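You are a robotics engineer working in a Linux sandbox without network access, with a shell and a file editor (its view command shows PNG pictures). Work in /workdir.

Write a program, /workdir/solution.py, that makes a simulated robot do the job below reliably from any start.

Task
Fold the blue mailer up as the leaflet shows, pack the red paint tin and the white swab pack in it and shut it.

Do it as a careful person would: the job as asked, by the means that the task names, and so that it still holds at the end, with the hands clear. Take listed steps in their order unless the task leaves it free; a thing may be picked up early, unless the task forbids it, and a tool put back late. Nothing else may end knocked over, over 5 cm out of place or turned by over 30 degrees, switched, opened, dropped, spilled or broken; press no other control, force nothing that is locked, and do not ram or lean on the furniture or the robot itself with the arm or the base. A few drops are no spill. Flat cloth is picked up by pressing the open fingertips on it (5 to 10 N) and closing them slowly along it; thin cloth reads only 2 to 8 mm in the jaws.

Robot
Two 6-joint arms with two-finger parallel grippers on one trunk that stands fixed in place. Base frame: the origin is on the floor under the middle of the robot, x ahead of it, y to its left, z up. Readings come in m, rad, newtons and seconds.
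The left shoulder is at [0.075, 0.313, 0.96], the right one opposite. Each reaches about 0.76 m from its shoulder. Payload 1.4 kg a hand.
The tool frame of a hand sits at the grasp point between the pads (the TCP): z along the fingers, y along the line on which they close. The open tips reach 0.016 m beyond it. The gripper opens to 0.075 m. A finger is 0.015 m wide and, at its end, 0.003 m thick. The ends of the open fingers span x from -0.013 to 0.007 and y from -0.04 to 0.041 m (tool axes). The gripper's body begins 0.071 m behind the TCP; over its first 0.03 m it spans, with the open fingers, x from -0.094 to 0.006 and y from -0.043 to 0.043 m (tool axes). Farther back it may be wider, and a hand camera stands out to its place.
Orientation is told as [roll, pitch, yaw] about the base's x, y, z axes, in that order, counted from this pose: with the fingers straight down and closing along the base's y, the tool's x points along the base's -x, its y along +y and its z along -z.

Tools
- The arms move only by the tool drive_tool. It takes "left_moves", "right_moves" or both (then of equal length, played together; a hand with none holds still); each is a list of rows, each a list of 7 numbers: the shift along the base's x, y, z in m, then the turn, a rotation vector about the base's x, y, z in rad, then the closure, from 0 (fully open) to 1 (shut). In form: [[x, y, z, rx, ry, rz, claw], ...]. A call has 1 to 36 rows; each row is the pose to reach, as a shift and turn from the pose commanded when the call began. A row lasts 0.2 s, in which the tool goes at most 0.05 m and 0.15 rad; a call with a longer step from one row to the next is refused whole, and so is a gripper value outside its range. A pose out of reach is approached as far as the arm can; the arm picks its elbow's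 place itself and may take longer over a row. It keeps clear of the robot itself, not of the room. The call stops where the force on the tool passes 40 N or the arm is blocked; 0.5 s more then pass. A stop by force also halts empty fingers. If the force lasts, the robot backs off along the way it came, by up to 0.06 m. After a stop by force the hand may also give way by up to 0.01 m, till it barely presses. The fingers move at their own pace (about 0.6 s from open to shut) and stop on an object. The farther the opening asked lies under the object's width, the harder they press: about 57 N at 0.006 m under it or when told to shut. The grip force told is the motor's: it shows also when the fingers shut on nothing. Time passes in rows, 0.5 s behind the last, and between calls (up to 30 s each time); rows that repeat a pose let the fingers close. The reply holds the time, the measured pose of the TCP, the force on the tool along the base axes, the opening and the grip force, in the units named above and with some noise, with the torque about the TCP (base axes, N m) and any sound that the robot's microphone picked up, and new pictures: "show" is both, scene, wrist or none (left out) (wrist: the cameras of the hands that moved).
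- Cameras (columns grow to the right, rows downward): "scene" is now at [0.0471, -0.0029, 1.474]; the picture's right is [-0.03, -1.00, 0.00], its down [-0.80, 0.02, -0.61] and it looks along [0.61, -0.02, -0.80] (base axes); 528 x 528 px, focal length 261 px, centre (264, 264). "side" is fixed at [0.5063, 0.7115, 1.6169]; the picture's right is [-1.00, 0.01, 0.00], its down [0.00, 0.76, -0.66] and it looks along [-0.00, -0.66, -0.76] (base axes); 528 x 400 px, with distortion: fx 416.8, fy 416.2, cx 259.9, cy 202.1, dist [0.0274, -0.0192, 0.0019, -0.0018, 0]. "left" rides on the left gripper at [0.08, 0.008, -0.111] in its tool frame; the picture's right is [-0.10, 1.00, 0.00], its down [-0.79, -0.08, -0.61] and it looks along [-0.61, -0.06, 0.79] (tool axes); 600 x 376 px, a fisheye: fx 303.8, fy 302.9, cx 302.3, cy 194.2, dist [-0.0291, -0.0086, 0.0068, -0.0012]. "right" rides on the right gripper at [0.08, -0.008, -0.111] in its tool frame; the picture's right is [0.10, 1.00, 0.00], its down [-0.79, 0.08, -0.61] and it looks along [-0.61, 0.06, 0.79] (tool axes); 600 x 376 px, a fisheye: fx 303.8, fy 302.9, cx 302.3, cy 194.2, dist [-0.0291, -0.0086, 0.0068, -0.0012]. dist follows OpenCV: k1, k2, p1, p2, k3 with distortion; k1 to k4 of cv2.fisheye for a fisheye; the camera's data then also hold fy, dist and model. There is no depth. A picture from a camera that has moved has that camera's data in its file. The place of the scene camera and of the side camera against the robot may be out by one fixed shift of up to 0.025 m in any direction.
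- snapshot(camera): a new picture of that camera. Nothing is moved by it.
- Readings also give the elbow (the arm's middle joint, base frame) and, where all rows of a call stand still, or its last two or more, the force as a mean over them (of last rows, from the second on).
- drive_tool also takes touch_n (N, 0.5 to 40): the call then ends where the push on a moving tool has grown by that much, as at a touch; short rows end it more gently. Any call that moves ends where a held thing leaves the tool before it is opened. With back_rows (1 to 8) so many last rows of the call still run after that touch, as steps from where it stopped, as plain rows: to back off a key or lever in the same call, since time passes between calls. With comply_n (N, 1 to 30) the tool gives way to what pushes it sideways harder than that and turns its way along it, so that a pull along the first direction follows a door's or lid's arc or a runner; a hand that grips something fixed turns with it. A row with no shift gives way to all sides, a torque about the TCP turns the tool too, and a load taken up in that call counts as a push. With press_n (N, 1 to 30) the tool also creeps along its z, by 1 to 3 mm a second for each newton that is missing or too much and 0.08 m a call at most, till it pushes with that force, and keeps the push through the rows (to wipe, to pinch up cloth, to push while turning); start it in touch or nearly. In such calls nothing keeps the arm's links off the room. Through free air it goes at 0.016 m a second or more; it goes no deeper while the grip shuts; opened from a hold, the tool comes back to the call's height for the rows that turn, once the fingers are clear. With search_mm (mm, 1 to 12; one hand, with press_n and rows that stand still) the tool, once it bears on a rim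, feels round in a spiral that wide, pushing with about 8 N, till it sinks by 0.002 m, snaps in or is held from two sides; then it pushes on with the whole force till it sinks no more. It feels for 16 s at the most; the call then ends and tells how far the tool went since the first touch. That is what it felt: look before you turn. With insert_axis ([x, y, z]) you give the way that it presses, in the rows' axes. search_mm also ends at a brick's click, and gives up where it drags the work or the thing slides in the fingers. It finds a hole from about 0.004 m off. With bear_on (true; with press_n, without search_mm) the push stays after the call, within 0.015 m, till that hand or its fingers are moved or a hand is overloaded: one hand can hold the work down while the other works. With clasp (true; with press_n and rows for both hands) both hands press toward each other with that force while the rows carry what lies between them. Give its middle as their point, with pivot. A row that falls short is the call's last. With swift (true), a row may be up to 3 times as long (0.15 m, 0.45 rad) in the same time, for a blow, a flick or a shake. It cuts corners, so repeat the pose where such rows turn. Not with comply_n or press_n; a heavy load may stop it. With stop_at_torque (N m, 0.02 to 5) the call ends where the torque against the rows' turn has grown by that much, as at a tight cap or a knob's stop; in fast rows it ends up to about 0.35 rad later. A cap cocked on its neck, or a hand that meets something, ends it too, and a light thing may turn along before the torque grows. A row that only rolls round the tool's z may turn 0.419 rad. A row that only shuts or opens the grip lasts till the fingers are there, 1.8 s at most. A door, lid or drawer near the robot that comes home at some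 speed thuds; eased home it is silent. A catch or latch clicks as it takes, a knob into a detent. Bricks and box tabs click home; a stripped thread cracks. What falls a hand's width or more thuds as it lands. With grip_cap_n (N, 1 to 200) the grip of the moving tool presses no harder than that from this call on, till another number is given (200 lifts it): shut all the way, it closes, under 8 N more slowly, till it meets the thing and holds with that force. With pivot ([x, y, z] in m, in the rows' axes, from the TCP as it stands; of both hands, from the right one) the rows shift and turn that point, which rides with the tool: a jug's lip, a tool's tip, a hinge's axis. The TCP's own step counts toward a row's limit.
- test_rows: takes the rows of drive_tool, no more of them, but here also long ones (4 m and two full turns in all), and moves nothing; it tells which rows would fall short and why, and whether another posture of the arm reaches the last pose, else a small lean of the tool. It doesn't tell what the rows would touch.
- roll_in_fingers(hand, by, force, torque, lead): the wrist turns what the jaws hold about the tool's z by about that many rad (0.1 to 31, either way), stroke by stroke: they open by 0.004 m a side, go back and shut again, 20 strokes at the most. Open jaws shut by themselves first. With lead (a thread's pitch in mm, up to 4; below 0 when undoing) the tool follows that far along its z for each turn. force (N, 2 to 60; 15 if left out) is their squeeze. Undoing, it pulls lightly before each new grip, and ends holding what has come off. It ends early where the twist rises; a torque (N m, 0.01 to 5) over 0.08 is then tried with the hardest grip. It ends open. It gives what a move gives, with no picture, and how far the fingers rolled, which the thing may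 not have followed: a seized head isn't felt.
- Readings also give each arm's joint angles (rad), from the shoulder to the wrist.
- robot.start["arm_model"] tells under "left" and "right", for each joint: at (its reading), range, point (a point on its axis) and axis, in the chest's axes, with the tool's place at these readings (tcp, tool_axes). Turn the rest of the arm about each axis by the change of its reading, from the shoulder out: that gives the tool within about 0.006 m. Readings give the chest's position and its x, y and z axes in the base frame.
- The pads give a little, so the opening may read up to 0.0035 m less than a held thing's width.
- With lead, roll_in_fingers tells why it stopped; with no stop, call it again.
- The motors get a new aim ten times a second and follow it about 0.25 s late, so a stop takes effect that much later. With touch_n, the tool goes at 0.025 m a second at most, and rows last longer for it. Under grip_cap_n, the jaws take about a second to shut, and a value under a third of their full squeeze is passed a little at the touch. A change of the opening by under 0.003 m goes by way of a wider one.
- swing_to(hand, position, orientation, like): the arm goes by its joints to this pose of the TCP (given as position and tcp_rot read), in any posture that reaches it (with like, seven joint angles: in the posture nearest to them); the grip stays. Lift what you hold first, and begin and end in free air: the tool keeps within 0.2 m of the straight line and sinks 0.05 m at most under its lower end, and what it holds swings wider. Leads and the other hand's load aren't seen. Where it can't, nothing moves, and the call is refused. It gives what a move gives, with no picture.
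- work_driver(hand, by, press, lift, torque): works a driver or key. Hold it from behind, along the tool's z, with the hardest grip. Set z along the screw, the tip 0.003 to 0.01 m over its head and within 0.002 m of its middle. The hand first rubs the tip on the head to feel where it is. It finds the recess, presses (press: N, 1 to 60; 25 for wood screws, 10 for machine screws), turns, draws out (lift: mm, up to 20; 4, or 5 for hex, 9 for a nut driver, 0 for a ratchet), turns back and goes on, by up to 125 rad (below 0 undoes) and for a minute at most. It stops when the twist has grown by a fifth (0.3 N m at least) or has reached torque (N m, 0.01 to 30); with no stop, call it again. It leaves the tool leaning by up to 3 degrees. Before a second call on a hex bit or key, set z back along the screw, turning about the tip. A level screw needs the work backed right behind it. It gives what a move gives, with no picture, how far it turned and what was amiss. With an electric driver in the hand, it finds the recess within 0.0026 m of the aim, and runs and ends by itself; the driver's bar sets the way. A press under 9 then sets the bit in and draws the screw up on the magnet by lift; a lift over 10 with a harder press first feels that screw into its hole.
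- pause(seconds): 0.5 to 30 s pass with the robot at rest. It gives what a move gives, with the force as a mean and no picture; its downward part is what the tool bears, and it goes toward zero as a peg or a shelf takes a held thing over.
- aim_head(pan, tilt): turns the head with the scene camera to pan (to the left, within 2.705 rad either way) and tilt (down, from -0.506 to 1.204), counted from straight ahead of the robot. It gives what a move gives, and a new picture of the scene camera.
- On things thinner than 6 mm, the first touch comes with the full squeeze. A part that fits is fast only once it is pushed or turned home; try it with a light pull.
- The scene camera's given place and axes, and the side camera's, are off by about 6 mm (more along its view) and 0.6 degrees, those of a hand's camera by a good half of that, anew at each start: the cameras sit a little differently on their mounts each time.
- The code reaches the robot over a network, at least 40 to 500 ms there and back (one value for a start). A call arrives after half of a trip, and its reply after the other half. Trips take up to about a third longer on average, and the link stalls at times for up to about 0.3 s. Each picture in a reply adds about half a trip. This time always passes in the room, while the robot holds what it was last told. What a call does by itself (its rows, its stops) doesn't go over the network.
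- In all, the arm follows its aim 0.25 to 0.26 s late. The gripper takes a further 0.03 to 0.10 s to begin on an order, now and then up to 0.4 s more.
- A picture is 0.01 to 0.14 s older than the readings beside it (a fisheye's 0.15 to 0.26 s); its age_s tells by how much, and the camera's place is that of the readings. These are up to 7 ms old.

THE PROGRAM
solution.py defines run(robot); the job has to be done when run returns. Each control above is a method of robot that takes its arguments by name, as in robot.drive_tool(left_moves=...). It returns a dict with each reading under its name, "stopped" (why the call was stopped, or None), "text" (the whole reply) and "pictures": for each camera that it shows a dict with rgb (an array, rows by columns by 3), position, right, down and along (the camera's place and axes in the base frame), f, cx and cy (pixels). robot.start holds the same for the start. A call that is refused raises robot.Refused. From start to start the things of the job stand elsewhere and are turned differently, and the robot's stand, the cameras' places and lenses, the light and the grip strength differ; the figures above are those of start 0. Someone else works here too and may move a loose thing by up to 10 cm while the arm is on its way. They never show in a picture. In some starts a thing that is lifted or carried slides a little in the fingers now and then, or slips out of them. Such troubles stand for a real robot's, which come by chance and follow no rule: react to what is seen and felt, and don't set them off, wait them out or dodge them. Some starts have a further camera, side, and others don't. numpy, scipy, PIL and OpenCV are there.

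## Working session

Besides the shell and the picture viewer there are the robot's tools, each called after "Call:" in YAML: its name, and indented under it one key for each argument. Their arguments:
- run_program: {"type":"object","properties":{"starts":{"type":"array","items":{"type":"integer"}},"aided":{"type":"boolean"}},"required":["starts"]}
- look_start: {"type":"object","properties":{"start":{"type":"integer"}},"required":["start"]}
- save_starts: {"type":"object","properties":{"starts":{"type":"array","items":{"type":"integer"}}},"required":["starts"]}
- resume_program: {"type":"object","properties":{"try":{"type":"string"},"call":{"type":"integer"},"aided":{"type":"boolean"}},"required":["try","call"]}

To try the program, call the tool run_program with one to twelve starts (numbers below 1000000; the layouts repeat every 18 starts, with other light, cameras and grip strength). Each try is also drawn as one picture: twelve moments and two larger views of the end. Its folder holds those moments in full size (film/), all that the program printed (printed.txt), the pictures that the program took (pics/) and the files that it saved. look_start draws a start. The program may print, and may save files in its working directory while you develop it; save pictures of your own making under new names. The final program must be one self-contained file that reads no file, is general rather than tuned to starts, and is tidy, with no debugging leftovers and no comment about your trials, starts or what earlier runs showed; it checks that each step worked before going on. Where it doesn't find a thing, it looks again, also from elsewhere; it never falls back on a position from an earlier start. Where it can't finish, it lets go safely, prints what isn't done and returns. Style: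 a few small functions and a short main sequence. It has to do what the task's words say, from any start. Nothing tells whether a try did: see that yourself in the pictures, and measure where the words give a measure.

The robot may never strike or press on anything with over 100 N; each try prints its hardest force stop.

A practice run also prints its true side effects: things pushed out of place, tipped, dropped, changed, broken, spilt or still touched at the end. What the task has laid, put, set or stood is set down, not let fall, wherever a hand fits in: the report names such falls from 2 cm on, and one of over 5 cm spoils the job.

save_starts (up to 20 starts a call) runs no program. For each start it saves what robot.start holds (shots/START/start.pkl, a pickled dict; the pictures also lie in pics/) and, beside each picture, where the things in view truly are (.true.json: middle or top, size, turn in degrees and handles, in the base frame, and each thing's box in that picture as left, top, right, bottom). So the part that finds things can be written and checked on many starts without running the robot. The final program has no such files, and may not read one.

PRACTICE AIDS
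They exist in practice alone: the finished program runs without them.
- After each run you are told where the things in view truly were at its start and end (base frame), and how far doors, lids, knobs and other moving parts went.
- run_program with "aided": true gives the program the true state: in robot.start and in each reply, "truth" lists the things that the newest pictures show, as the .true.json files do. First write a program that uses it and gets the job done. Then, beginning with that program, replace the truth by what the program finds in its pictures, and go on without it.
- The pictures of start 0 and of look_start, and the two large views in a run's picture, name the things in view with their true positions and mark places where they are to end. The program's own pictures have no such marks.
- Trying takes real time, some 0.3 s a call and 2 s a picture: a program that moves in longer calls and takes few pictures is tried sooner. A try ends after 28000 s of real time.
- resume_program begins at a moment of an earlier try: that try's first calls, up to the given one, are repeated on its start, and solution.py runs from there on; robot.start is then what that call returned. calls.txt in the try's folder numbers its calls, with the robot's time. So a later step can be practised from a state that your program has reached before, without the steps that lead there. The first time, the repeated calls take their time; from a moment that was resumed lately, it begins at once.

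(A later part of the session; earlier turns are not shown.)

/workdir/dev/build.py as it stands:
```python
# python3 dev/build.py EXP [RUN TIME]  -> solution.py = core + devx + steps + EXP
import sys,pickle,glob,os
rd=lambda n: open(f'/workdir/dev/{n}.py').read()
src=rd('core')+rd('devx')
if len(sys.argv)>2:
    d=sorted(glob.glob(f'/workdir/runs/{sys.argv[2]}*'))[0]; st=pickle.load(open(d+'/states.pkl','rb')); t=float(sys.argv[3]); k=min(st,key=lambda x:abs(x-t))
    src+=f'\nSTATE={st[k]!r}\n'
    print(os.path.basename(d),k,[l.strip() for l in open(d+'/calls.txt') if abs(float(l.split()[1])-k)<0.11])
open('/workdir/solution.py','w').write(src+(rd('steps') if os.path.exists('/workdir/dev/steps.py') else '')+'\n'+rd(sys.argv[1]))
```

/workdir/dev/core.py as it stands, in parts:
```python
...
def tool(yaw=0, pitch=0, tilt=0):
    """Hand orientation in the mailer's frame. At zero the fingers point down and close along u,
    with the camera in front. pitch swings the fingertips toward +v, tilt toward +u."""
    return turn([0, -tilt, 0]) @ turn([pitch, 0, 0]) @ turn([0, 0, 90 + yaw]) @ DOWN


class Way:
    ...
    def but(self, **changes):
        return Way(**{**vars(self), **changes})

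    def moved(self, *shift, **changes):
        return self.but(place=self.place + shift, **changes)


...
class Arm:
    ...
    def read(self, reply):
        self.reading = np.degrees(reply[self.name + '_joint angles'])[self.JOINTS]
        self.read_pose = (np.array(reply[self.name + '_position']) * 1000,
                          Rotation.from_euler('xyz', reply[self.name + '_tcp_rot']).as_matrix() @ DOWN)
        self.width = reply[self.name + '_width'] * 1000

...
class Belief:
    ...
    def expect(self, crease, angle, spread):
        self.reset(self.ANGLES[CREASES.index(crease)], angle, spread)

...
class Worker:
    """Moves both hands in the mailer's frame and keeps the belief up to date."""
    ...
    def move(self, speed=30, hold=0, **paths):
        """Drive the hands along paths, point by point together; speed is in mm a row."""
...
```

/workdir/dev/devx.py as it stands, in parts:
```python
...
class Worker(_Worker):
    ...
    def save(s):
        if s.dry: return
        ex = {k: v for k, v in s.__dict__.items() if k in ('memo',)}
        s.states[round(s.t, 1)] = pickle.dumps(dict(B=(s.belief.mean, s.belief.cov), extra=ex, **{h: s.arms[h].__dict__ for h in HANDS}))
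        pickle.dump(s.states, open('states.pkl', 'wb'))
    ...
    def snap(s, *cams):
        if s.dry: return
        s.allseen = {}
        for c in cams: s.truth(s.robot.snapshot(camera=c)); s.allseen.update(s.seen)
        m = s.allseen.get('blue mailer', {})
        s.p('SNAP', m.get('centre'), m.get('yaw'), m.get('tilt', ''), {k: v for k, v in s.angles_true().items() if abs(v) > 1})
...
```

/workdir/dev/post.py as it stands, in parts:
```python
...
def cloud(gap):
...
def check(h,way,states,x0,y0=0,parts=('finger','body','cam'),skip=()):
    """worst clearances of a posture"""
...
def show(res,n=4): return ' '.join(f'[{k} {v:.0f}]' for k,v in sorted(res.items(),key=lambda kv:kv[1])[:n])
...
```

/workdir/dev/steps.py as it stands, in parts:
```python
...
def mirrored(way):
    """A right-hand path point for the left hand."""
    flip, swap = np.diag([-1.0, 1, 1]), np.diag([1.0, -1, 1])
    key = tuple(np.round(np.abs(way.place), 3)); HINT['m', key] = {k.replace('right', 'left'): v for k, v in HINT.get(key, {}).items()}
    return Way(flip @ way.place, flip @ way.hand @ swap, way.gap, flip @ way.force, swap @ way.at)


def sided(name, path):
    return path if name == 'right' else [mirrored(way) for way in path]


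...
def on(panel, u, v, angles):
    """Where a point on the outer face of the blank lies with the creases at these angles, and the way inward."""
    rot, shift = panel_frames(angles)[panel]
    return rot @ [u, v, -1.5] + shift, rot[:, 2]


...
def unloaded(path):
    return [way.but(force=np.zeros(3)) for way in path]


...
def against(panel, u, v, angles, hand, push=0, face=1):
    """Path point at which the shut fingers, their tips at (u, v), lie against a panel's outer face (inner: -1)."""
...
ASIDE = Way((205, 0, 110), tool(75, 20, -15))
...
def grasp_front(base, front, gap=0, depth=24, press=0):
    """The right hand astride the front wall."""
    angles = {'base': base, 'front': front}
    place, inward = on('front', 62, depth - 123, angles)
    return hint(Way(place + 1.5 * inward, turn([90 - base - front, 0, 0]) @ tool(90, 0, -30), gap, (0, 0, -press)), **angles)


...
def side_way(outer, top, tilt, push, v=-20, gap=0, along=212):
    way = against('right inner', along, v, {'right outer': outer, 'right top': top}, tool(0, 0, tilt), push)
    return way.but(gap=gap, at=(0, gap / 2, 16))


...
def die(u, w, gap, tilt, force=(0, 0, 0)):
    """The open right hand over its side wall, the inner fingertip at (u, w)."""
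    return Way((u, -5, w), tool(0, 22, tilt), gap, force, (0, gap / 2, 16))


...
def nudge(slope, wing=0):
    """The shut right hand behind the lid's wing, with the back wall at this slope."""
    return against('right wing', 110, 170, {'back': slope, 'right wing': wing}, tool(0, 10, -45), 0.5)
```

View /workdir/pics/a.png

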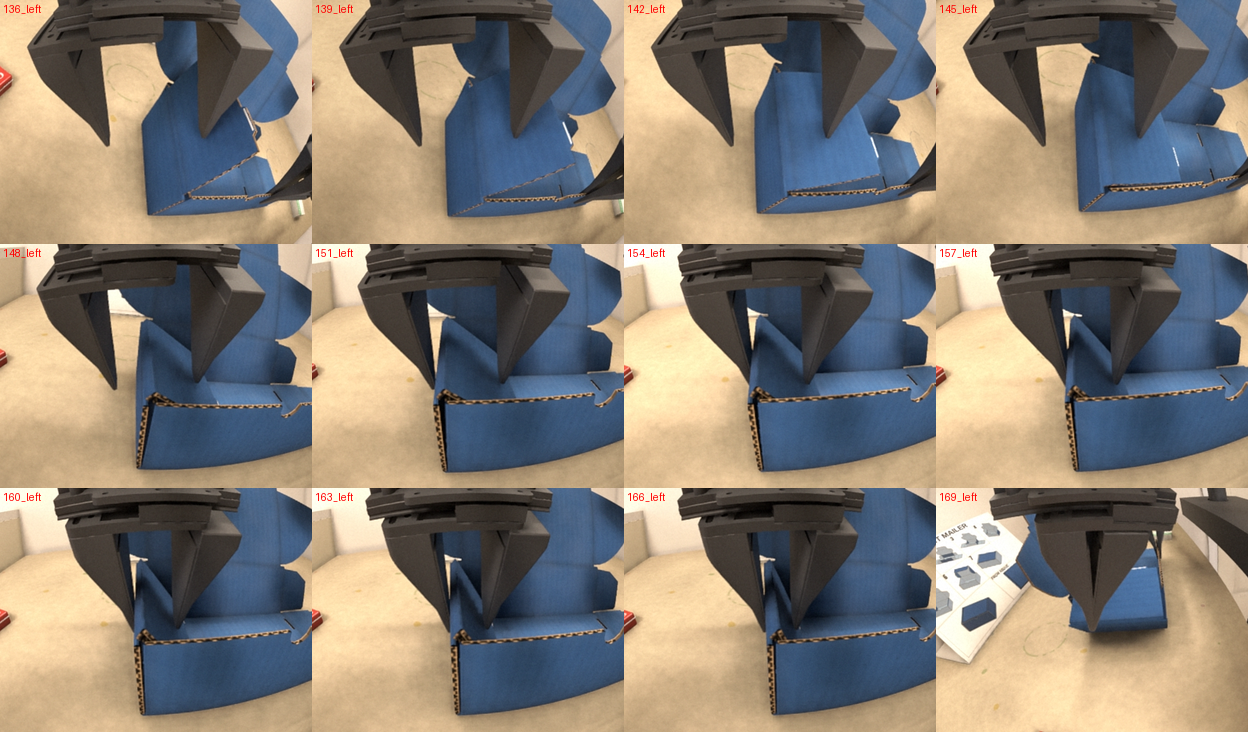

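```bash
cd /workdir
cat > /tmp/q.py <<'E'
import sys; sys.path.insert(0,'/workdir/dev')
from post import *
hold=mirrored(grasp_front(0,88))
HC=np.concatenate(list(cloud(0).values()))@hold.hand.T+hold.place-hold.hand@hold.at
from scipy.spatial import cKDTree; T=cKDTree(HC)
for ang in (135,160):
    out=[]
    for yaw,pitch,tilt in itertools.product((0,30,60),(20,30,40,50),(-58,-45,-30,-15)):
        H=tool(yaw,pitch,tilt); res={}
        for sl in (70,82):
            st={'back':sl,'right back ear':ang}; way=against('right back ear',134,80,st,H)
            p,inw=on('right back ear',134,80,st); off=(p-way.place)@inw
            st={'front':88,'right wing':27,'right front ear':88,**st}
            for k,v in check('right',way,[st],350,skip=('right back ear',)).items(): res[k]=min(v,res.get(k,99))
            res['off']=min(res.get('off',99),(20-off)*2)
            res['hands']=min(res.get('hands',99),T.query(np.concatenate(list(cloud(0).values()))@H.T+way.place-H@way.at)[0].min()-35)
        out.append((min(res.values()),(yaw,pitch,tilt),res))
    print(ang)
    for s,g,res in sorted(out,key=lambda t:-t[0])[:5]: print('  ',round(s),g,show(res,4))
E
time python3 /tmp/q.py
```

```text
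135
   10 (60, 30, -30) [hands 10] [body/right wing 15] [body/lid 16] [body/front 16]
   9 (30, 40, -15) [hands 9] [body/right wing 14] [finger/right front ear 18] [body/front 19]
   5 (0, 40, -58) [finger/right front ear 5] [joint3 9] [body/right wing 13] [body/right outer 14]
   2 (30, 50, -15) [hands 2] [finger/right front ear 3] [body/front 4] [body/right front ear 13]
   2 (0, 30, -58) [body/right wing 2] [finger/right wing 18] [body/right outer 20] [body/right top 20]
160
   5 (30, 50, -30) [cam/front 5] [cam/table 5] [body/right front ear 6] [cam/right front ear 6]
   3 (30, 40, -15) [hands 3] [body/right wing 8] [cam/front 12] [body/lid 13]
   3 (60, 30, -30) [body/lid 3] [hands 5] [body/right wing 10] [body/tuck 17]
   3 (60, 40, -45) [body/right front ear 3] [cam/right inner 3] [cam/table 4] [cam/right top 5]
   1 (0, 50, -30) [body/right front ear 1] [finger/right front ear 1] [cam/front 5] [cam/right front ear 7]
real	0m4.967s
user	0m4.819s
sys	0m0.133s
```

```bash
cd /workdir; cat > dev/e15.py <<'E'
def run(robot):
    w=Worker(robot); B=w.belief; L=lambda p: sided('left',p)
    hold=grasp_front(0,91,press=4)
    def held(path, **k):
        path=L(path); w.move(left=path, right=[hold.but(force=hold.force-p.force*[.7,.7,0]) for p in path], **k)
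    if w.dry: w.move(left=L([side_way(88,0,-30,1.5,-10,66,192)]), right=[hold])
    path=[nudge(a) for a in (60,75,85,100)]
    low=side_way(30,0,-55,0,-10,0,192)
    held([side_way(60,0,-45,0,-10,0,192), low, low.moved(50,0,10), low.moved(50,20,90)], speed=20)
    B.expect('left outer',46,3)
    w.move(speed=(30,20,20,12), left=L(unloaded([path[0].moved(90,0,30), path[0].moved(50,10,15)])+path))
    w.move(speed=(12,20,30), left=L(unloaded([path[1], path[0].moved(110,0,30), low.moved(50,20,90), low.moved(50,0,10),low])))
    w.snap('left','scene')
    held([side_way(a,0,t,1.5,along=192) for a,t in ((45,-50),(60,-45),(75,-38),(85,-32))]+[side_way(88,0,-30,1.5,-10,66,192)], speed=12)
    w.snap('left','scene')
    for part in (((10,-28),(30,-25),(50,-22),(70,-20)),((85,-18),(100,-15))):
        held([side_way(91,a,t,4.5,5,66,192) for a,t in part], speed=6)
        w.snap('left','scene')
    for part in ([die(58,56,56,-10,(0,0,-4))],[die(60,44,46,-3,(2,0,-3))], [die(68,30,34,0,(2,0,-2))], [die(76,24,26,0,(1,0,-1))], [die(83,22,18,0)], [die(90,22,9,0)], [die(90,22,6,0)]):
        held(part, speed=6, hold=1)
        w.snap('left')
    w.move(speed=(6,15), left=L([die(80,22,30,0), die(80,90,30,0), ASIDE]))
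    w.snap('left','scene')
E
python3 dev/build.py e15 045 204.2;  python3 dev/dry.py 10 c x=350 | grep -v 'left inner -'
```

```text
045_start10 204.2 ['102 204.2 s drive_tool']
time 41
leg 8 {'l': [-110, 156, 74]} {'back': 60, 'left wing': 0} [l tip/left wing -13]
leg 13 {'l': [-220, 156, 104]} {} [l tip/left wing -7] [l finger/left wing -12]
```

Call:
resume_program:
  try: "045_start10"
  call: 102
  aided: true

```text
start 10: the program ran to its end; ended at 258 s after 31 calls; force stops 0; side effects: kit box front is still touched; picture: runs/046_start10/film.png
truly, at the start (base frame, m): blue mailer middle [0.344, -0.004, 0.741], turned -76.0 degrees; red paint tin middle [0.382, 0.308, 0.749], turned 156.0 degrees; blue mailer inside top [0.348, -0.003, 0.743], turned -76.0 degrees; white swab pack middle [0.27, -0.332, 0.75], turned -10.0 degrees; blue mailer right wall top middle [0.385, -0.166, 0.741], turned to 0.0 degrees (shut 90.0, open 0.0); blue mailer right inner wall middle [0.394, -0.2, 0.741], turned to 0.0 degrees (shut 90.0, open 0.0); blue mailer right outer wall middle [0.376, -0.131, 0.741], turned to -0.0 degrees (shut 90.0, open 0.0); blue mailer right front ear middle [0.287, -0.144, 0.741], turned to -0.0 degrees (shut 90.0, open 0.0); blue mailer right back ear middle [0.461, -0.1, 0.741], turned to 0.0 degrees (shut 90.0, open 0.0); blue mailer left front ear middle [0.227, 0.091, 0.741], turned to -0.0 degrees (shut 90.0, open 0.0); blue mailer left outer wall middle [0.312, 0.123, 0.741], turned to -0.0 degrees (shut 90.0, open 0.0); blue mailer left wall top middle [0.303, 0.157, 0.741], turned to 0.0 degrees (shut 90.0, open 0.0); blue mailer front wall middle [0.256, -0.027, 0.741], turned to 0.0 degrees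 (shut 90.0, open 0.0); blue mailer left inner wall middle [0.294, 0.192, 0.741], turned to 0.0 degrees (shut 90.0, open 0.0); blue mailer left back ear middle [0.402, 0.135, 0.741], turned to 0.0 degrees (shut 90.0, open 0.0); blue mailer back wall middle [0.433, 0.018, 0.741], turned to -0.0 degrees (shut 90.0, open 0.0)
truly, at the end (base frame, m): blue mailer middle [0.355, -0.005, 0.742], turned -92.0 degrees; red paint tin middle [0.382, 0.308, 0.749], turned 156.0 degrees; blue mailer inside top [0.359, -0.005, 0.744], turned -92.0 degrees; white swab pack middle [0.27, -0.332, 0.75], turned -10.0 degrees; blue mailer right front ear middle [0.292, -0.124, 0.772], turned to 0.0 degrees (shut 90.0, open 0.0); blue mailer front wall middle [0.296, -0.003, 0.775], turned to 90.7 degrees (shut 90.0, open 0.0); blue mailer left inner wall middle [0.362, 0.19, 0.777], turned to 22.8 degrees (shut 90.0, open 0.0); blue mailer right outer wall middle [0.35, -0.135, 0.742], turned to 0.9 degrees (shut 90.0, open 0.0); blue mailer left wall top middle [0.361, 0.16, 0.758], turned to -1.3 degrees (shut 90.0, open 0.0); blue mailer right wall top middle [0.349, -0.171, 0.742], turned to 0.0 degrees (shut 90.0, open 0.0); blue mailer left outer wall middle [0.36, 0.125, 0.75], turned to 12.4 degrees (shut 90.0, open 0.0); blue mailer right back ear middle [0.421, -0.129, 0.77], turned to -4.6 degrees (shut 90.0, open 0.0); blue mailer left front ear middle [0.326, 0.093, 0.774], turned to 86.8 degrees (shut 90.0, open 0.0); blue mailer back wall middle [0.424, -0.007, 0.773], turned to 72.1 degrees (shut 90.0, open 0.0); blue mailer left back ear middle [0.404, 0.097, 0.78], turned to 69.7 degrees (shut 90.0, open 0.0); blue mailer left lid wing middle [0.455, 0.102, 0.861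], turned to 0.7 degrees (shut 90.0, open 0.0)
truly, parts that move: blue mailer right wall top turns from 90 (shut) to 0 (open) degrees: 0 at the start, 0 to 0 on the way, 0 at the end; blue mailer right inner wall turns from 90 (shut) to 0 (open) degrees: 0 at the start, 0 to 0 on the way, 0 at the end; blue mailer right outer wall turns from 90 (shut) to 0 (open) degrees: -0 at the start, -0 to 1 on the way, 0.9 at the end; blue mailer right front ear turns from 90 (shut) to 0 (open) degrees: -0 at the start, -0 to -0 on the way, 0 at the end; blue mailer right back ear turns from 90 (shut) to 0 (open) degrees: 0 at the start, -4.6 to 0 on the way, -4.6 at the end; blue mailer left front ear turns from 90 (shut) to 0 (open) degrees: -0 at the start, -0 to 89.7 on the way, 86.8 at the end; blue mailer left outer wall turns from 90 (shut) to 0 (open) degrees: -0 at the start, -0 to 84.9 on the way, 12.4 at the end; blue mailer left wall top turns from 90 (shut) to 0 (open) degrees: 0 at the start, -1.4 to 13.4 on the way, -1.3 at the end
```

```bash
cd /workdir; cat $(ls -d runs/* | tail -1)/out.txt | grep -v ' r at' | cut -c1-230; python3 dev/mon.py last 4 0.65 left@1:
```

```text
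t=208.3 l at [-238.4    9.3  121.4] err [ 0.1 -0.6 -1.4] F [-0.6 -0.2  1.3] w0.0 
t=214.0 l at [-114.4   54.4  109.3] err [-4.4  4.5 -3.3] F [ 1.  -5.5  0.2] w0.0 
t=219.5 l at [-207.6    1.5   32.8] err [-19.1  11.6   0. ] F [12.4 -2.5 -4.6] w0.0 
SNAP [0.355, -0.017, 0.741] -94.0 0 {'left inner': 16.1, 'front': 91.8, 'left top': 13.3, 'right back ear': -4.6, 'back': 81.8, 'left back ear': 69.7, 'left front ear': 89.6, 'right wing': 26.6}
t=224.9 l at [-101.1  -11.2   97.8] err [ 4.4 -1.   2.6] F [-0.5  3.4 -0.9] w66.1 
SNAP [0.354, -0.014, 0.741] -93.0 0 {'front': 91.7, 'left inner': 22.8, 'left front ear': 89.6, 'left top': -1.4, 'left outer': 12.2, 'left back ear': 69.7, 'left wing': 1.5, 'right back ear': -4.6, 'back': 80.6}
t=229.4 l at [-72.2   1.3  64.7] err [ -2.   -3.6 -12.9] F [ 1.   1.3 -0.5] w66.1 
SNAP [0.355, -0.004, 0.743] -92.0 1 {'left front ear': 89.6, 'left back ear': 69.7, 'left outer': 12.3, 'front': 90.6, 'left top': -1.3, 'left inner': 22.8, 'back': 72.1, 'right back ear': -4.6}
t=232.6 l at [-82.8  -2.3  47.9] err [-14.6  -7.2 -16.2] F [ 1.3  3.3 -1.7] w66.1 
SNAP [0.355, -0.004, 0.743] -92.0 1 {'left front ear': 89.6, 'left outer': 12.3, 'left back ear': 69.7, 'left top': -1.3, 'front': 90.6, 'left inner': 22.8, 'right back ear': -4.6, 'back': 72.1}
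t=236.9 l at [-70.9 -17.9  41.2] err [-12.9 -12.9 -14.8] F [-1.6 -1.4  2. ] w55.8 
SNAP [0.355, -0.004, 0.743] -92.0 1 {'left front ear': 89.6, 'left outer': 12.3, 'front': 90.6, 'left back ear': 69.7, 'left top': -1.3, 'left inner': 22.8, 'right back ear': -4.6, 'back': 72.1}
t=239.1 l at [-80.6 -16.4  29.8] err [-20.5 -11.4 -14.1] F [ 3.   1.7 -1. ] w45.8 
SNAP [0.355, -0.004, 0.743] -92.0 1 {'left front ear': 89.6, 'left outer': 12.3, 'left top': -1.3, 'left back ear': 69.7, 'front': 90.7, 'left inner': 22.8, 'right back ear': -4.6, 'back': 72.1}
t=241.7 l at [-87.7 -14.9  19.3] err [-19.6  -9.8 -10.7] F [ 1.4  1.2 -0.8] w33.8 
SNAP [0.355, -0.005, 0.743] -92.0 1 {'left front ear': 89.6, 'left outer': 12.3, 'left top': -1.3, 'left back ear': 69.7, 'front': 90.7, 'left inner': 22.8, 'right back ear': -4.6, 'back': 72.1}
t=243.9 l at [-87.7 -10.4  17.1] err [-11.6  -5.3  -6.8] F [-0.2 -0.8  1. ] w25.8 
SNAP [0.355, -0.005, 0.743] -92.0 1 {'left front ear': 86.4, 'left outer': 12.3, 'left back ear': 69.7, 'left top': -1.3, 'front': 90.7, 'left inner': 22.8, 'back': 72.1, 'right back ear': -4.6}
t=246.2 l at [-85.3  -7.3  18.3] err [-2.1 -2.2 -3.7] F [-1.4 -0.7 -1. ] w17.8 
SNAP [0.355, -0.005, 0.742] -92.0 1 {'left front ear': 86.4, 'left outer': 12.3, 'left back ear': 69.7, 'front': 90.7, 'left top': -1.3, 'left inner': 22.8, 'back': 72.1, 'right back ear': -4.6}
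t=248.3 l at [-90.2  -6.   19.9] err [-0.1 -0.9 -2. ] F [-2.8 -0.9  1.1] w9.6 
SNAP [0.355, -0.005, 0.742] -92.0 1 {'left front ear': 86.4, 'left outer': 12.3, 'left back ear': 69.7, 'left top': -1.3, 'front': 90.7, 'left inner': 22.8, 'back': 72.1, 'right back ear': -4.6}
t=250.4 l at [-91.2  -7.7  20. ] err [-1.1 -2.6 -1.9] F [1.1 0.1 0.4] w5.3 
SNAP [0.355, -0.005, 0.742] -92.0 1 {'left front ear': 86.7, 'left outer': 12.3, 'left back ear': 69.7, 'left top': -1.3, 'front': 90.7, 'left inner': 22.8, 'back': 72.1, 'right back ear': -4.6}
t=256.1 l at [-205.6    0.2  110.3] err [-0.6  0.3  0.4] F [-0.6 -2.5  0.5] w0.0 
SNAP [0.355, -0.005, 0.742] -92.0 0 {'front': 90.7, 'left inner': 22.8, 'left top': -1.3, 'left outer': 12.4, 'right back ear': -4.6, 'left front ear': 86.8, 'back': 72.1, 'left back ear': 69.7}
```

View /workdir/pics/a.png

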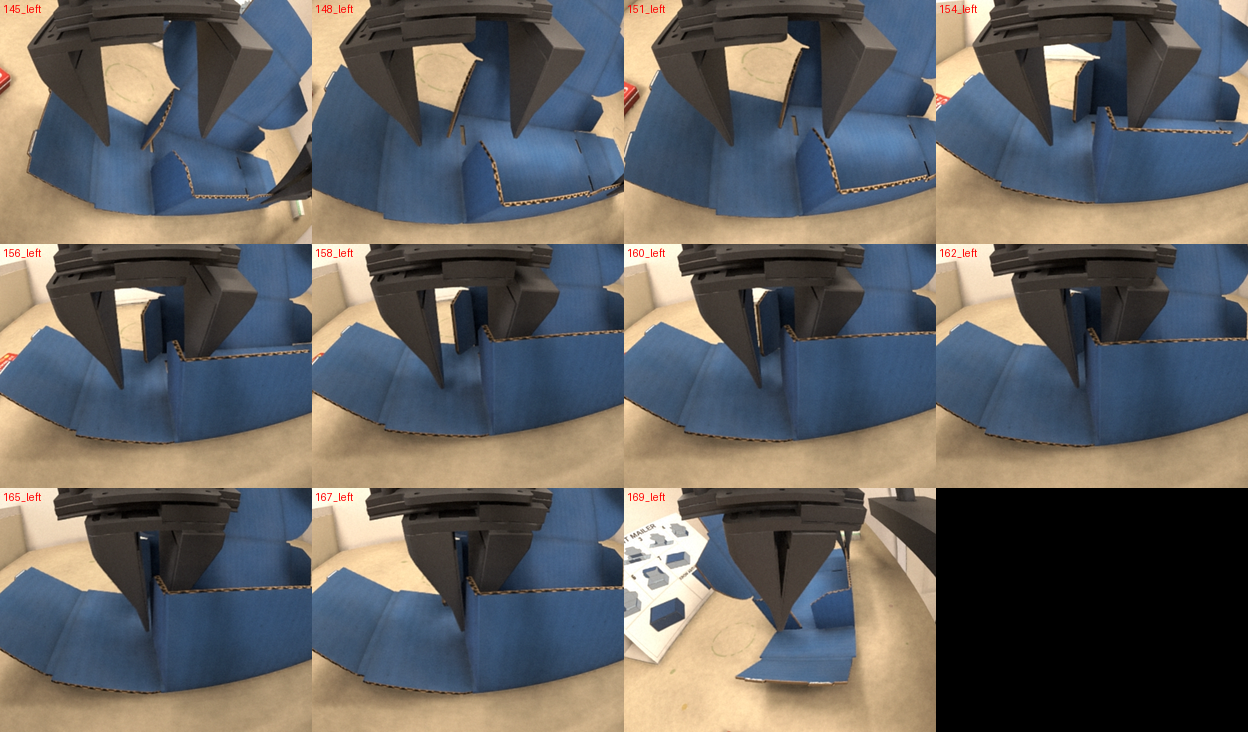

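```bash
cd /workdir; cat runs/046*/out.txt | head -8 | cut -c1-200; python3 dev/mon.py last 3 0.9 left@0 scene@0 scene@1; ls runs/046*/film | head -20
```

```text
t=208.3 l at [-238.4    9.3  121.4] err [ 0.1 -0.6 -1.4] F [-0.6 -0.2  1.3] w0.0 
t=208.3 r at [ 62.5 -56.   39.6] err [ 0.6  2.3 -1.9] F [ 0.8  0.8 -5.4] w2.4 
t=214.0 l at [-114.4   54.4  109.3] err [-4.4  4.5 -3.3] F [ 1.  -5.5  0.2] w0.0 
t=219.5 l at [-207.6    1.5   32.8] err [-19.1  11.6   0. ] F [12.4 -2.5 -4.6] w0.0 
SNAP [0.355, -0.017, 0.741] -94.0 0 {'left inner': 16.1, 'front': 91.8, 'left top': 13.3, 'right back ear': -4.6, 'back': 81.8, 'left back ear': 69.7, 'left front ear': 89.6, 'right wing': 26.6}
t=224.9 l at [-101.1  -11.2   97.8] err [ 4.4 -1.   2.6] F [-0.5  3.4 -0.9] w66.1 
t=224.9 r at [ 67.2 -58.   39.6] err [ 5.3  0.2 -1.9] F [-3.4  2.  -5.6] w2.4 
SNAP [0.354, -0.014, 0.741] -93.0 0 {'front': 91.7, 'left inner': 22.8, 'left front ear': 89.6, 'left top': -1.4, 'left outer': 12.2, 'left back ear': 69.7, 'left wing': 1.5, 'right back ear': -4.6, '
00_174s.png
01_187s.png
02_198s.png
03_214s.png
04_221s.png
05_226s.png
06_226s.png
07_231s.png
08_234s.png
09_247s.png
10_257s.png
11_258s.png
```

View /workdir/pics/a.png

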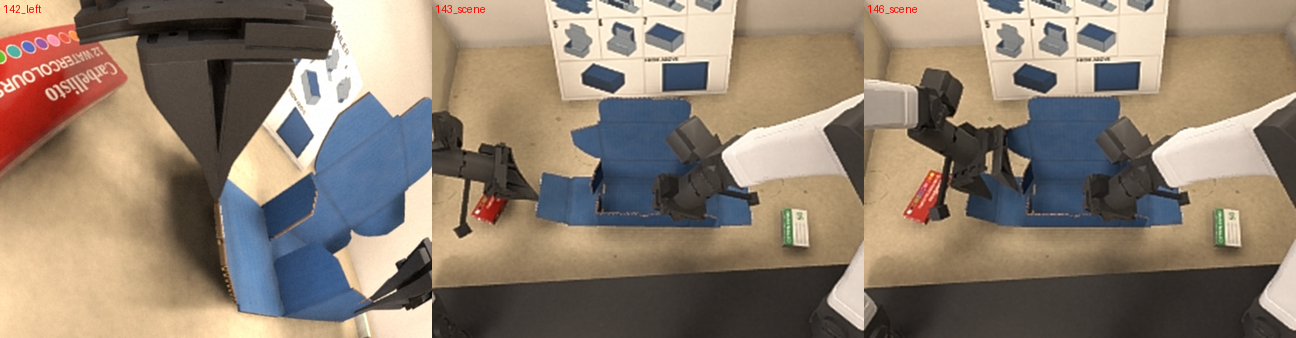

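```bash
cd /workdir; python3 - <<'E'
from PIL import Image
import glob
fs=sorted(glob.glob('runs/046*/film/*'))[2:5]
ims=[Image.open(f).convert('RGB') for f in fs]; print(ims[0].size)
w,h=ims[0].size
W=Image.new('RGB',(w*len(ims),h))
for i,im in enumerate(ims): W.paste(im,(w*i,0))
W.thumbnail((1500,800)); W.save('pics/a.png')
E
grep -n "left outer" runs/046*/*.txt | cut -c1-150 | head -5; ls runs/046*; ls runs/046*/pics | tail -50 | head -12
```

```text
(640, 400)
runs/046_start10/out.txt:8:SNAP [0.354, -0.014, 0.741] -93.0 0 {'front': 91.7, 'left inner': 22.8, 'left front ear': 89.6, 'left top': -1.4, 'left out
runs/046_start10/out.txt:11:SNAP [0.355, -0.004, 0.743] -92.0 1 {'left front ear': 89.6, 'left back ear': 69.7, 'left outer': 12.3, 'front': 90.6, 'le
runs/046_start10/out.txt:14:SNAP [0.355, -0.004, 0.743] -92.0 1 {'left front ear': 89.6, 'left outer': 12.3, 'left back ear': 69.7, 'left top': -1.3, 
runs/046_start10/out.txt:17:SNAP [0.355, -0.004, 0.743] -92.0 1 {'left front ear': 89.6, 'left outer': 12.3, 'front': 90.6, 'left back ear': 69.7, 'le
runs/046_start10/out.txt:20:SNAP [0.355, -0.004, 0.743] -92.0 1 {'left front ear': 89.6, 'left outer': 12.3, 'left top': -1.3, 'left back ear': 69.7, 
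calls.txt
film
film.png
out.txt
pics
printed.txt
solution.py
states.pkl
142_left.json
142_left.png
143_scene.json
143_scene.png
145_left.json
145_left.png
146_scene.json
146_scene.png
148_left.json
148_left.png
149_scene.json
149_scene.png
```

View /workdir/pics/a.png

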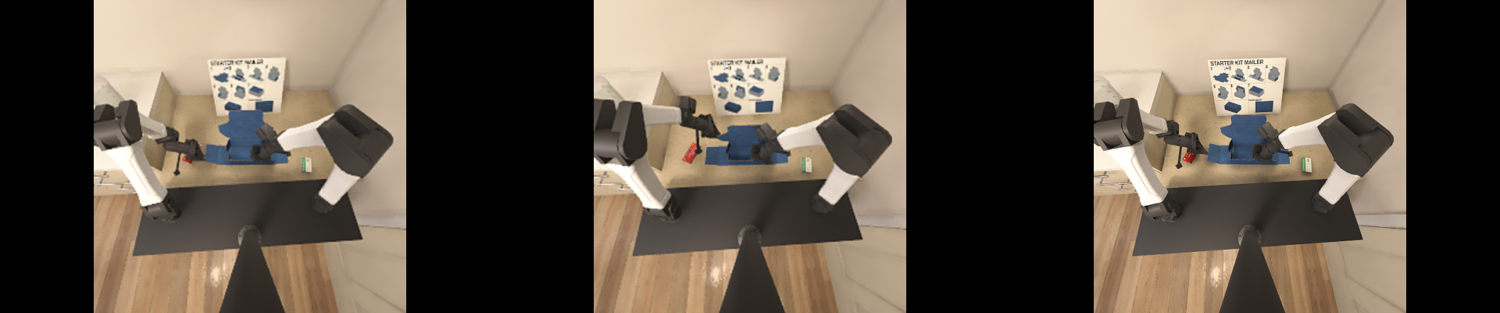

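```bash
cd /workdir; python3 - <<'E'
s=open('dev/e15.py').read()
s=s.replace("""    held([side_way(60,0,-45,0,-10,0,192), low, low.moved(50,0,10), low.moved(50,20,90)], speed=20)
""","""    for p in [side_way(75,0,-38,0,-10,0,192),side_way(60,0,-45,0,-10,0,192), side_way(45,0,-50,0,-10,0,192), low, low.moved(50,0,10), low.moved(50,20,90)]:
        held([p], speed=12); w.snap('left','scene')
    return
""")
open('dev/e16.py','w').write(s)
E
python3 dev/build.py e16 045 204.2
```

```text
045_start10 204.2 ['102 204.2 s drive_tool']
```

Call:
resume_program:
  try: "045_start10"
  call: 102
  aided: true

```text
start 10: the program ran to its end; ended at 223 s after 18 calls; force stops 0; side effects: kit box front is still touched; picture: runs/047_start10/film.png
truly, at the start (base frame, m): blue mailer middle [0.344, -0.004, 0.741], turned -76.0 degrees; red paint tin middle [0.382, 0.308, 0.749], turned 156.0 degrees; blue mailer inside top [0.348, -0.003, 0.743], turned -76.0 degrees; white swab pack middle [0.27, -0.332, 0.75], turned -10.0 degrees; blue mailer right wall top middle [0.385, -0.166, 0.741], turned to 0.0 degrees (shut 90.0, open 0.0); blue mailer right inner wall middle [0.394, -0.2, 0.741], turned to 0.0 degrees (shut 90.0, open 0.0); blue mailer right outer wall middle [0.376, -0.131, 0.741], turned to -0.0 degrees (shut 90.0, open 0.0); blue mailer right front ear middle [0.287, -0.144, 0.741], turned to -0.0 degrees (shut 90.0, open 0.0); blue mailer right back ear middle [0.461, -0.1, 0.741], turned to 0.0 degrees (shut 90.0, open 0.0); blue mailer left front ear middle [0.227, 0.091, 0.741], turned to -0.0 degrees (shut 90.0, open 0.0); blue mailer left outer wall middle [0.312, 0.123, 0.741], turned to -0.0 degrees (shut 90.0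, open 0.0); blue mailer left wall top middle [0.303, 0.157, 0.741], turned to 0.0 degrees (shut 90.0, open 0.0); blue mailer front wall middle [0.256, -0.027, 0.741], turned to 0.0 degrees (shut 90.0, open 0.0); blue mailer left inner wall middle [0.294, 0.192, 0.741], turned to 0.0 degrees (shut 90.0, open 0.0); blue mailer left back ear middle [0.402, 0.135, 0.741], turned to 0.0 degrees (shut 90.0, open 0.0); blue mailer back wall middle [0.433, 0.018, 0.741], turned to -0.0 degrees (shut 90.0, open 0.0)
truly, at the end (base frame, m): blue mailer middle [0.355, -0.007, 0.741], turned -93.0 degrees; red paint tin middle [0.382, 0.308, 0.749], turned 156.0 degrees; blue mailer inside top [0.359, -0.007, 0.743], turned -93.0 degrees; white swab pack middle [0.27, -0.332, 0.75], turned -10.0 degrees; blue mailer right front ear middle [0.291, -0.126, 0.773], turned to 0.0 degrees (shut 90.0, open 0.0); blue mailer front wall middle [0.296, -0.005, 0.774], turned to 90.8 degrees (shut 90.0, open 0.0); blue mailer right outer wall middle [0.349, -0.138, 0.742], turned to 0.2 degrees (shut 90.0, open 0.0); blue mailer left inner wall middle [0.363, 0.168, 0.811], turned to 1.4 degrees (shut 90.0, open 0.0); blue mailer right wall top middle [0.347, -0.174, 0.742], turned to 0.0 degrees (shut 90.0, open 0.0); blue mailer left wall top middle [0.362, 0.143, 0.786], turned to 1.3 degrees (shut 90.0, open 0.0); blue mailer right back ear middle [0.42, -0.132, 0.77], turned to -4.6 degrees (shut 90.0, open 0.0); blue mailer back wall middle [0.425, -0.01, 0.772], turned to 70.8 degrees (shut 90.0, open 0.0); blue mailer right inner wall middle [0.346, -0.209, 0.742], turned to 0.0 degrees (shut 90.0, open 0.0); blue mailer right lid wing middle [0.439, -0.12, 0.861], turned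 to 26.6 degrees (shut 90.0, open 0.0); blue mailer left front ear middle [0.327, 0.089, 0.772], turned to 89.6 degrees (shut 90.0, open 0.0); blue mailer left outer wall middle [0.361, 0.116, 0.763], turned to 40.9 degrees (shut 90.0, open 0.0)
truly, parts that move: blue mailer right wall top turns from 90 (shut) to 0 (open) degrees: 0 at the start, 0 to 0 on the way, 0 at the end; blue mailer right inner wall turns from 90 (shut) to 0 (open) degrees: 0 at the start, 0 to 0 on the way, 0 at the end; blue mailer right outer wall turns from 90 (shut) to 0 (open) degrees: -0 at the start, -0 to 0.2 on the way, 0.2 at the end; blue mailer right front ear turns from 90 (shut) to 0 (open) degrees: -0 at the start, -0 to -0 on the way, 0 at the end; blue mailer right back ear turns from 90 (shut) to 0 (open) degrees: 0 at the start, -4.6 to 0 on the way, -4.6 at the end; blue mailer left front ear turns from 90 (shut) to 0 (open) degrees: -0 at the start, -0 to 89.6 on the way, 89.6 at the end; blue mailer left outer wall turns from 90 (shut) to 0 (open) degrees: -0 at the start, -0 to 84.9 on the way, 40.9 at the end; blue mailer left wall top turns from 90 (shut) to 0 (open) degrees: 0 at the start, 0 to 4.7 on the way, 1.3 at the end
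```

```bash
cd /workdir; cat $(ls -d runs/* | tail -1)/out.txt | grep -v ' r at' | cut -c1-230; python3 dev/mon.py last 6 0.5 left@:
```

```text
t=205.7 l at [-129.5  -11.4   88. ] err [-3.1 -1.3 -3.1] F [-1.4 -1.4  0.9] w0.0 
SNAP [0.355, -0.007, 0.741] -93.0 0 {'left inner': 2.5, 'left top': 2.8, 'front': 90.7, 'left outer': 68.6, 'left front ear': 89.6, 'left back ear': 80.9, 'left wing': 1.4, 'right back ear': -4.5, 'back': 70.8}
t=208.6 l at [-150.6  -11.6   79.4] err [-1.8 -1.4 -1.3] F [-0.1  0.4 -2. ] w0.0 
SNAP [0.355, -0.007, 0.741] -93.0 0 {'left inner': 2.1, 'left top': 2.3, 'front': 90.7, 'left outer': 55.3, 'left front ear': 89.6, 'left back ear': 74.6, 'left wing': 1.4, 'right back ear': -4.5, 'back': 70.8}
t=211.6 l at [-172.4  -11.7   59.8] err [-0.6 -1.6 -0.9] F [-1.5  2.4 -0.1] w0.0 
SNAP [0.355, -0.007, 0.741] -93.0 0 {'left inner': 1.5, 'left top': 1.5, 'front': 90.7, 'left outer': 42.4, 'left front ear': 89.6, 'left back ear': 70.3, 'right back ear': -4.5, 'left wing': 1.4, 'back': 70.8}
t=214.5 l at [-188.8  -10.6   31.7] err [-0.3 -0.4 -1.1] F [-1.6  1.5 -2.4] w0.0 
SNAP [0.355, -0.007, 0.741] -93.0 0 {'left inner': 1.4, 'left top': 1.3, 'front': 90.7, 'left outer': 40.9, 'left front ear': 89.6, 'left back ear': 70.3, 'right back ear': -4.5, 'back': 70.8}
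t=217.8 l at [-238.7  -10.5   42.6] err [-0.2 -0.4 -0.2] F [-2.2  1.7 -0.8] w0.0 
SNAP [0.355, -0.007, 0.741] -93.0 0 {'front': 90.7, 'left inner': 1.4, 'left top': 1.3, 'left outer': 40.9, 'right back ear': -4.5, 'back': 70.8, 'left front ear': 89.6, 'left back ear': 70.3}
t=221.6 l at [-238.2    9.   121.8] err [ 0.3 -0.9 -1. ] F [ 0.3 -0.   0.9] w0.0 
SNAP [0.355, -0.007, 0.741] -93.0 0 {'front': 90.8, 'left inner': 1.4, 'left top': 1.3, 'right back ear': -4.6, 'back': 70.8, 'right wing': 26.6, 'left front ear': 89.6, 'left outer': 40.9}
```

View /workdir/pics/a.png

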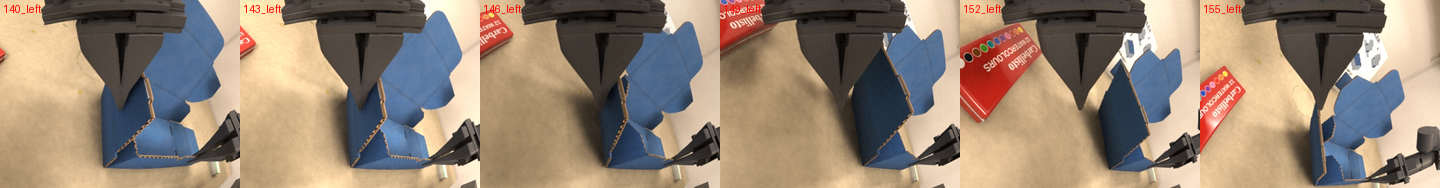

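```bash
cd /workdir; python3 - <<'E'
s=open('dev/e15.py').read()
s=s.replace("""    held([side_way(60,0,-45,0,-10,0,192), low, low.moved(50,0,10), low.moved(50,20,90)], speed=20)
""","").replace("B.expect('left outer',46,3)","B.expect('left outer',41,3)")
open('dev/e15.py','w').write(s)
E
python3 dev/build.py e15 047 221.6
```

```text
047_start10 221.6 ['118 221.6 s drive_tool']
```

Call:
resume_program:
  try: "047_start10"
  call: 118
  aided: true

```text
start 10: the program ran to its end; ended at 271 s after 30 calls; force stops 0; side effects: kit box front is still touched; picture: runs/048_start10/film.png
truly, at the start (base frame, m): blue mailer middle [0.344, -0.004, 0.741], turned -76.0 degrees; red paint tin middle [0.382, 0.308, 0.749], turned 156.0 degrees; blue mailer inside top [0.348, -0.003, 0.743], turned -76.0 degrees; white swab pack middle [0.27, -0.332, 0.75], turned -10.0 degrees; blue mailer right wall top middle [0.385, -0.166, 0.741], turned to 0.0 degrees (shut 90.0, open 0.0); blue mailer right inner wall middle [0.394, -0.2, 0.741], turned to 0.0 degrees (shut 90.0, open 0.0); blue mailer right outer wall middle [0.376, -0.131, 0.741], turned to -0.0 degrees (shut 90.0, open 0.0); blue mailer right front ear middle [0.287, -0.144, 0.741], turned to -0.0 degrees (shut 90.0, open 0.0); blue mailer right back ear middle [0.461, -0.1, 0.741], turned to 0.0 degrees (shut 90.0, open 0.0); blue mailer left front ear middle [0.227, 0.091, 0.741], turned to -0.0 degrees (shut 90.0, open 0.0); blue mailer left outer wall middle [0.312, 0.123, 0.741], turned to -0.0 degrees (shut 90.0, open 0.0); blue mailer left wall top middle [0.303, 0.157, 0.741], turned to 0.0 degrees (shut 90.0, open 0.0); blue mailer front wall middle [0.256, -0.027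, 0.741], turned to 0.0 degrees (shut 90.0, open 0.0); blue mailer left inner wall middle [0.294, 0.192, 0.741], turned to 0.0 degrees (shut 90.0, open 0.0); blue mailer left back ear middle [0.402, 0.135, 0.741], turned to 0.0 degrees (shut 90.0, open 0.0); blue mailer back wall middle [0.433, 0.018, 0.741], turned to -0.0 degrees (shut 90.0, open 0.0)
truly, at the end (base frame, m): blue mailer middle [0.354, -0.006, 0.741], turned -92.0 degrees; red paint tin middle [0.382, 0.308, 0.749], turned 156.0 degrees; blue mailer inside top [0.358, -0.006, 0.743], turned -92.0 degrees; white swab pack middle [0.27, -0.332, 0.75], turned -10.0 degrees; blue mailer right front ear middle [0.291, -0.125, 0.773], turned to 0.0 degrees (shut 90.0, open 0.0); blue mailer front wall middle [0.296, -0.004, 0.774], turned to 91.0 degrees (shut 90.0, open 0.0); blue mailer left inner wall middle [0.362, 0.192, 0.769], turned to 0.6 degrees (shut 90.0, open 0.0); blue mailer right outer wall middle [0.349, -0.137, 0.742], turned to 0.2 degrees (shut 90.0, open 0.0); blue mailer left wall top middle [0.361, 0.158, 0.759], turned to 0.5 degrees (shut 90.0, open 0.0); blue mailer right wall top middle [0.348, -0.173, 0.742], turned to 0.0 degrees (shut 90.0, open 0.0); blue mailer right back ear middle [0.419, -0.13, 0.771], turned to -4.6 degrees (shut 90.0, open 0.0); blue mailer left outer wall middle [0.359, 0.124, 0.75], turned to 15.0 degrees (shut 90.0, open 0.0); blue mailer back wall middle [0.423, -0.009, 0.773], turned to 73.1 degrees (shut 90.0, open 0.0); blue mailer left lid wing middle [0.452, 0.101, 0.859], turned to 1.1 degrees (shut 90.0, open 0.0); blue mailer left front ear middle [0.326, 0.092, 0.772], turned to 86.4 degrees (shut 90.0, open 0.0); blue mailer left back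 ear middle [0.403, 0.096, 0.778], turned to 69.3 degrees (shut 90.0, open 0.0)
truly, parts that move: blue mailer right wall top turns from 90 (shut) to 0 (open) degrees: 0 at the start, 0 to 0 on the way, 0 at the end; blue mailer right inner wall turns from 90 (shut) to 0 (open) degrees: 0 at the start, 0 to 0 on the way, 0 at the end; blue mailer right outer wall turns from 90 (shut) to 0 (open) degrees: -0 at the start, -0 to 0.2 on the way, 0.2 at the end; blue mailer right front ear turns from 90 (shut) to 0 (open) degrees: -0 at the start, -0 to -0 on the way, 0 at the end; blue mailer right back ear turns from 90 (shut) to 0 (open) degrees: 0 at the start, -4.6 to 0 on the way, -4.6 at the end; blue mailer left front ear turns from 90 (shut) to 0 (open) degrees: -0 at the start, -0 to 89.6 on the way, 86.4 at the end; blue mailer left outer wall turns from 90 (shut) to 0 (open) degrees: -0 at the start, -0 to 84.9 on the way, 15 at the end; blue mailer left wall top turns from 90 (shut) to 0 (open) degrees: 0 at the start, 0 to 4.7 on the way, 0.5 at the end
```

```bash
cd /workdir; cat $(ls -d runs/* | tail -1)/out.txt | grep -v ' r at' | cut -c1-230; python3 dev/mon.py last 6 0.5 left@:
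```

```text
t=227.3 l at [-114.2   54.9  109.5] err [-4.2  5.1 -3.1] F [ 1.  -5.7 -0.3] w0.0 
t=232.7 l at [-187.4  -12.    31.6] err [ 1.  -1.9 -1.2] F [ 0.3 -0.2  0.7] w0.0 
SNAP [0.354, -0.007, 0.741] -92.0 0 {'front': 91.0, 'left outer': 14.6, 'left front ear': 89.6, 'left back ear': 69.4, 'right back ear': -4.6, 'back': 82.1, 'right wing': 26.6}
t=238.1 l at [-101.   -11.8   97.5] err [ 4.4 -1.7  2.3] F [-1.3  0.3 -0.1] w66.1 
SNAP [0.354, -0.007, 0.741] -92.0 0 {'front': 91.0, 'left front ear': 89.6, 'left outer': 14.7, 'left back ear': 69.4, 'left wing': 1.5, 'right back ear': -4.6, 'back': 82.1}
t=242.5 l at [-73.1   2.6  65.1] err [ -2.9  -2.3 -12.5] F [ 2.   4.4 -1. ] w66.1 
SNAP [0.354, -0.006, 0.741] -92.0 0 {'left front ear': 89.6, 'left back ear': 69.4, 'left outer': 15.0, 'front': 90.9, 'left wing': 1.1, 'back': 73.1, 'right back ear': -4.6}
t=245.9 l at [-83.1  -1.4  48.3] err [-14.9  -6.4 -15.8] F [ 2.8  4.2 -1.1] w66.1 
SNAP [0.354, -0.006, 0.741] -92.0 0 {'left front ear': 89.6, 'left outer': 15.0, 'left back ear': 69.4, 'front': 90.9, 'left wing': 1.1, 'right back ear': -4.6, 'back': 73.1}
t=250.0 l at [-71.  -18.7  40.6] err [-13.  -13.7 -15.4] F [-1.5 -2.9  0.3] w55.8 
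SNAP [0.354, -0.006, 0.741] -92.0 0 {'left front ear': 89.6, 'left outer': 15.0, 'front': 90.9, 'left back ear': 69.4, 'right back ear': -4.6, 'left wing': 1.1, 'back': 73.1}
t=252.4 l at [-80.9 -16.6  30.1] err [-20.9 -11.6 -13.9] F [ 1.3  0.8 -0.9] w45.8 
SNAP [0.354, -0.006, 0.741] -92.0 0 {'left front ear': 89.6, 'left outer': 15.0, 'left back ear': 69.3, 'front': 90.9, 'right back ear': -4.6, 'left wing': 1.1, 'back': 73.1}
t=255.0 l at [-87.4 -15.5  19.8] err [-19.3 -10.4 -10.1] F [ 2.   1.1 -1. ] w33.9 
SNAP [0.354, -0.006, 0.741] -92.0 0 {'left front ear': 89.6, 'left outer': 15.0, 'left back ear': 69.3, 'front': 90.9, 'right back ear': -4.6, 'back': 73.1, 'left wing': 1.1}
t=257.2 l at [-86.8  -9.9  18.1] err [-10.7  -4.9  -5.8] F [-0.8  0.2 -0.6] w25.9 
SNAP [0.354, -0.006, 0.741] -92.0 0 {'left front ear': 86.4, 'left outer': 15.0, 'left back ear': 69.3, 'front': 90.9, 'back': 73.1, 'right back ear': -4.6, 'left wing': 1.1}
t=259.2 l at [-87.  -10.4  17.2] err [-3.8 -5.2 -4.7] F [-0.6  0.3 -0.1] w17.9 
SNAP [0.354, -0.006, 0.741] -92.0 0 {'left front ear': 86.4, 'left outer': 15.0, 'left back ear': 69.3, 'front': 90.9, 'back': 73.1, 'right back ear': -4.6, 'left wing': 1.1}
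t=261.4 l at [-91.3  -7.   19.4] err [-1.1 -1.9 -2.5] F [-1.4 -1.3  1.2] w9.8 
SNAP [0.354, -0.006, 0.741] -92.0 0 {'left front ear': 86.4, 'left outer': 15.0, 'left back ear': 69.3, 'front': 91.0, 'back': 73.1, 'right back ear': -4.6, 'left wing': 1.1}
t=264.1 l at [-91.2  -8.   19.4] err [-1.1 -2.9 -2.5] F [0.2 0.6 1.2] w5.6 
SNAP [0.354, -0.006, 0.741] -92.0 0 {'left front ear': 86.4, 'left outer': 15.0, 'left back ear': 69.3, 'front': 91.0, 'back': 73.1, 'right back ear': -4.6, 'left wing': 1.1}
t=269.3 l at [-205.1   -1.2  109. ] err [-0.1 -1.1 -0.9] F [-0.6 -1.5  1.1] w0.0 
SNAP [0.354, -0.006, 0.741] -92.0 0 {'front': 91.0, 'right back ear': -4.6, 'left outer': 15.0, 'left wing': 1.1, 'back': 73.1, 'left front ear': 86.4, 'left back ear': 69.3}
```

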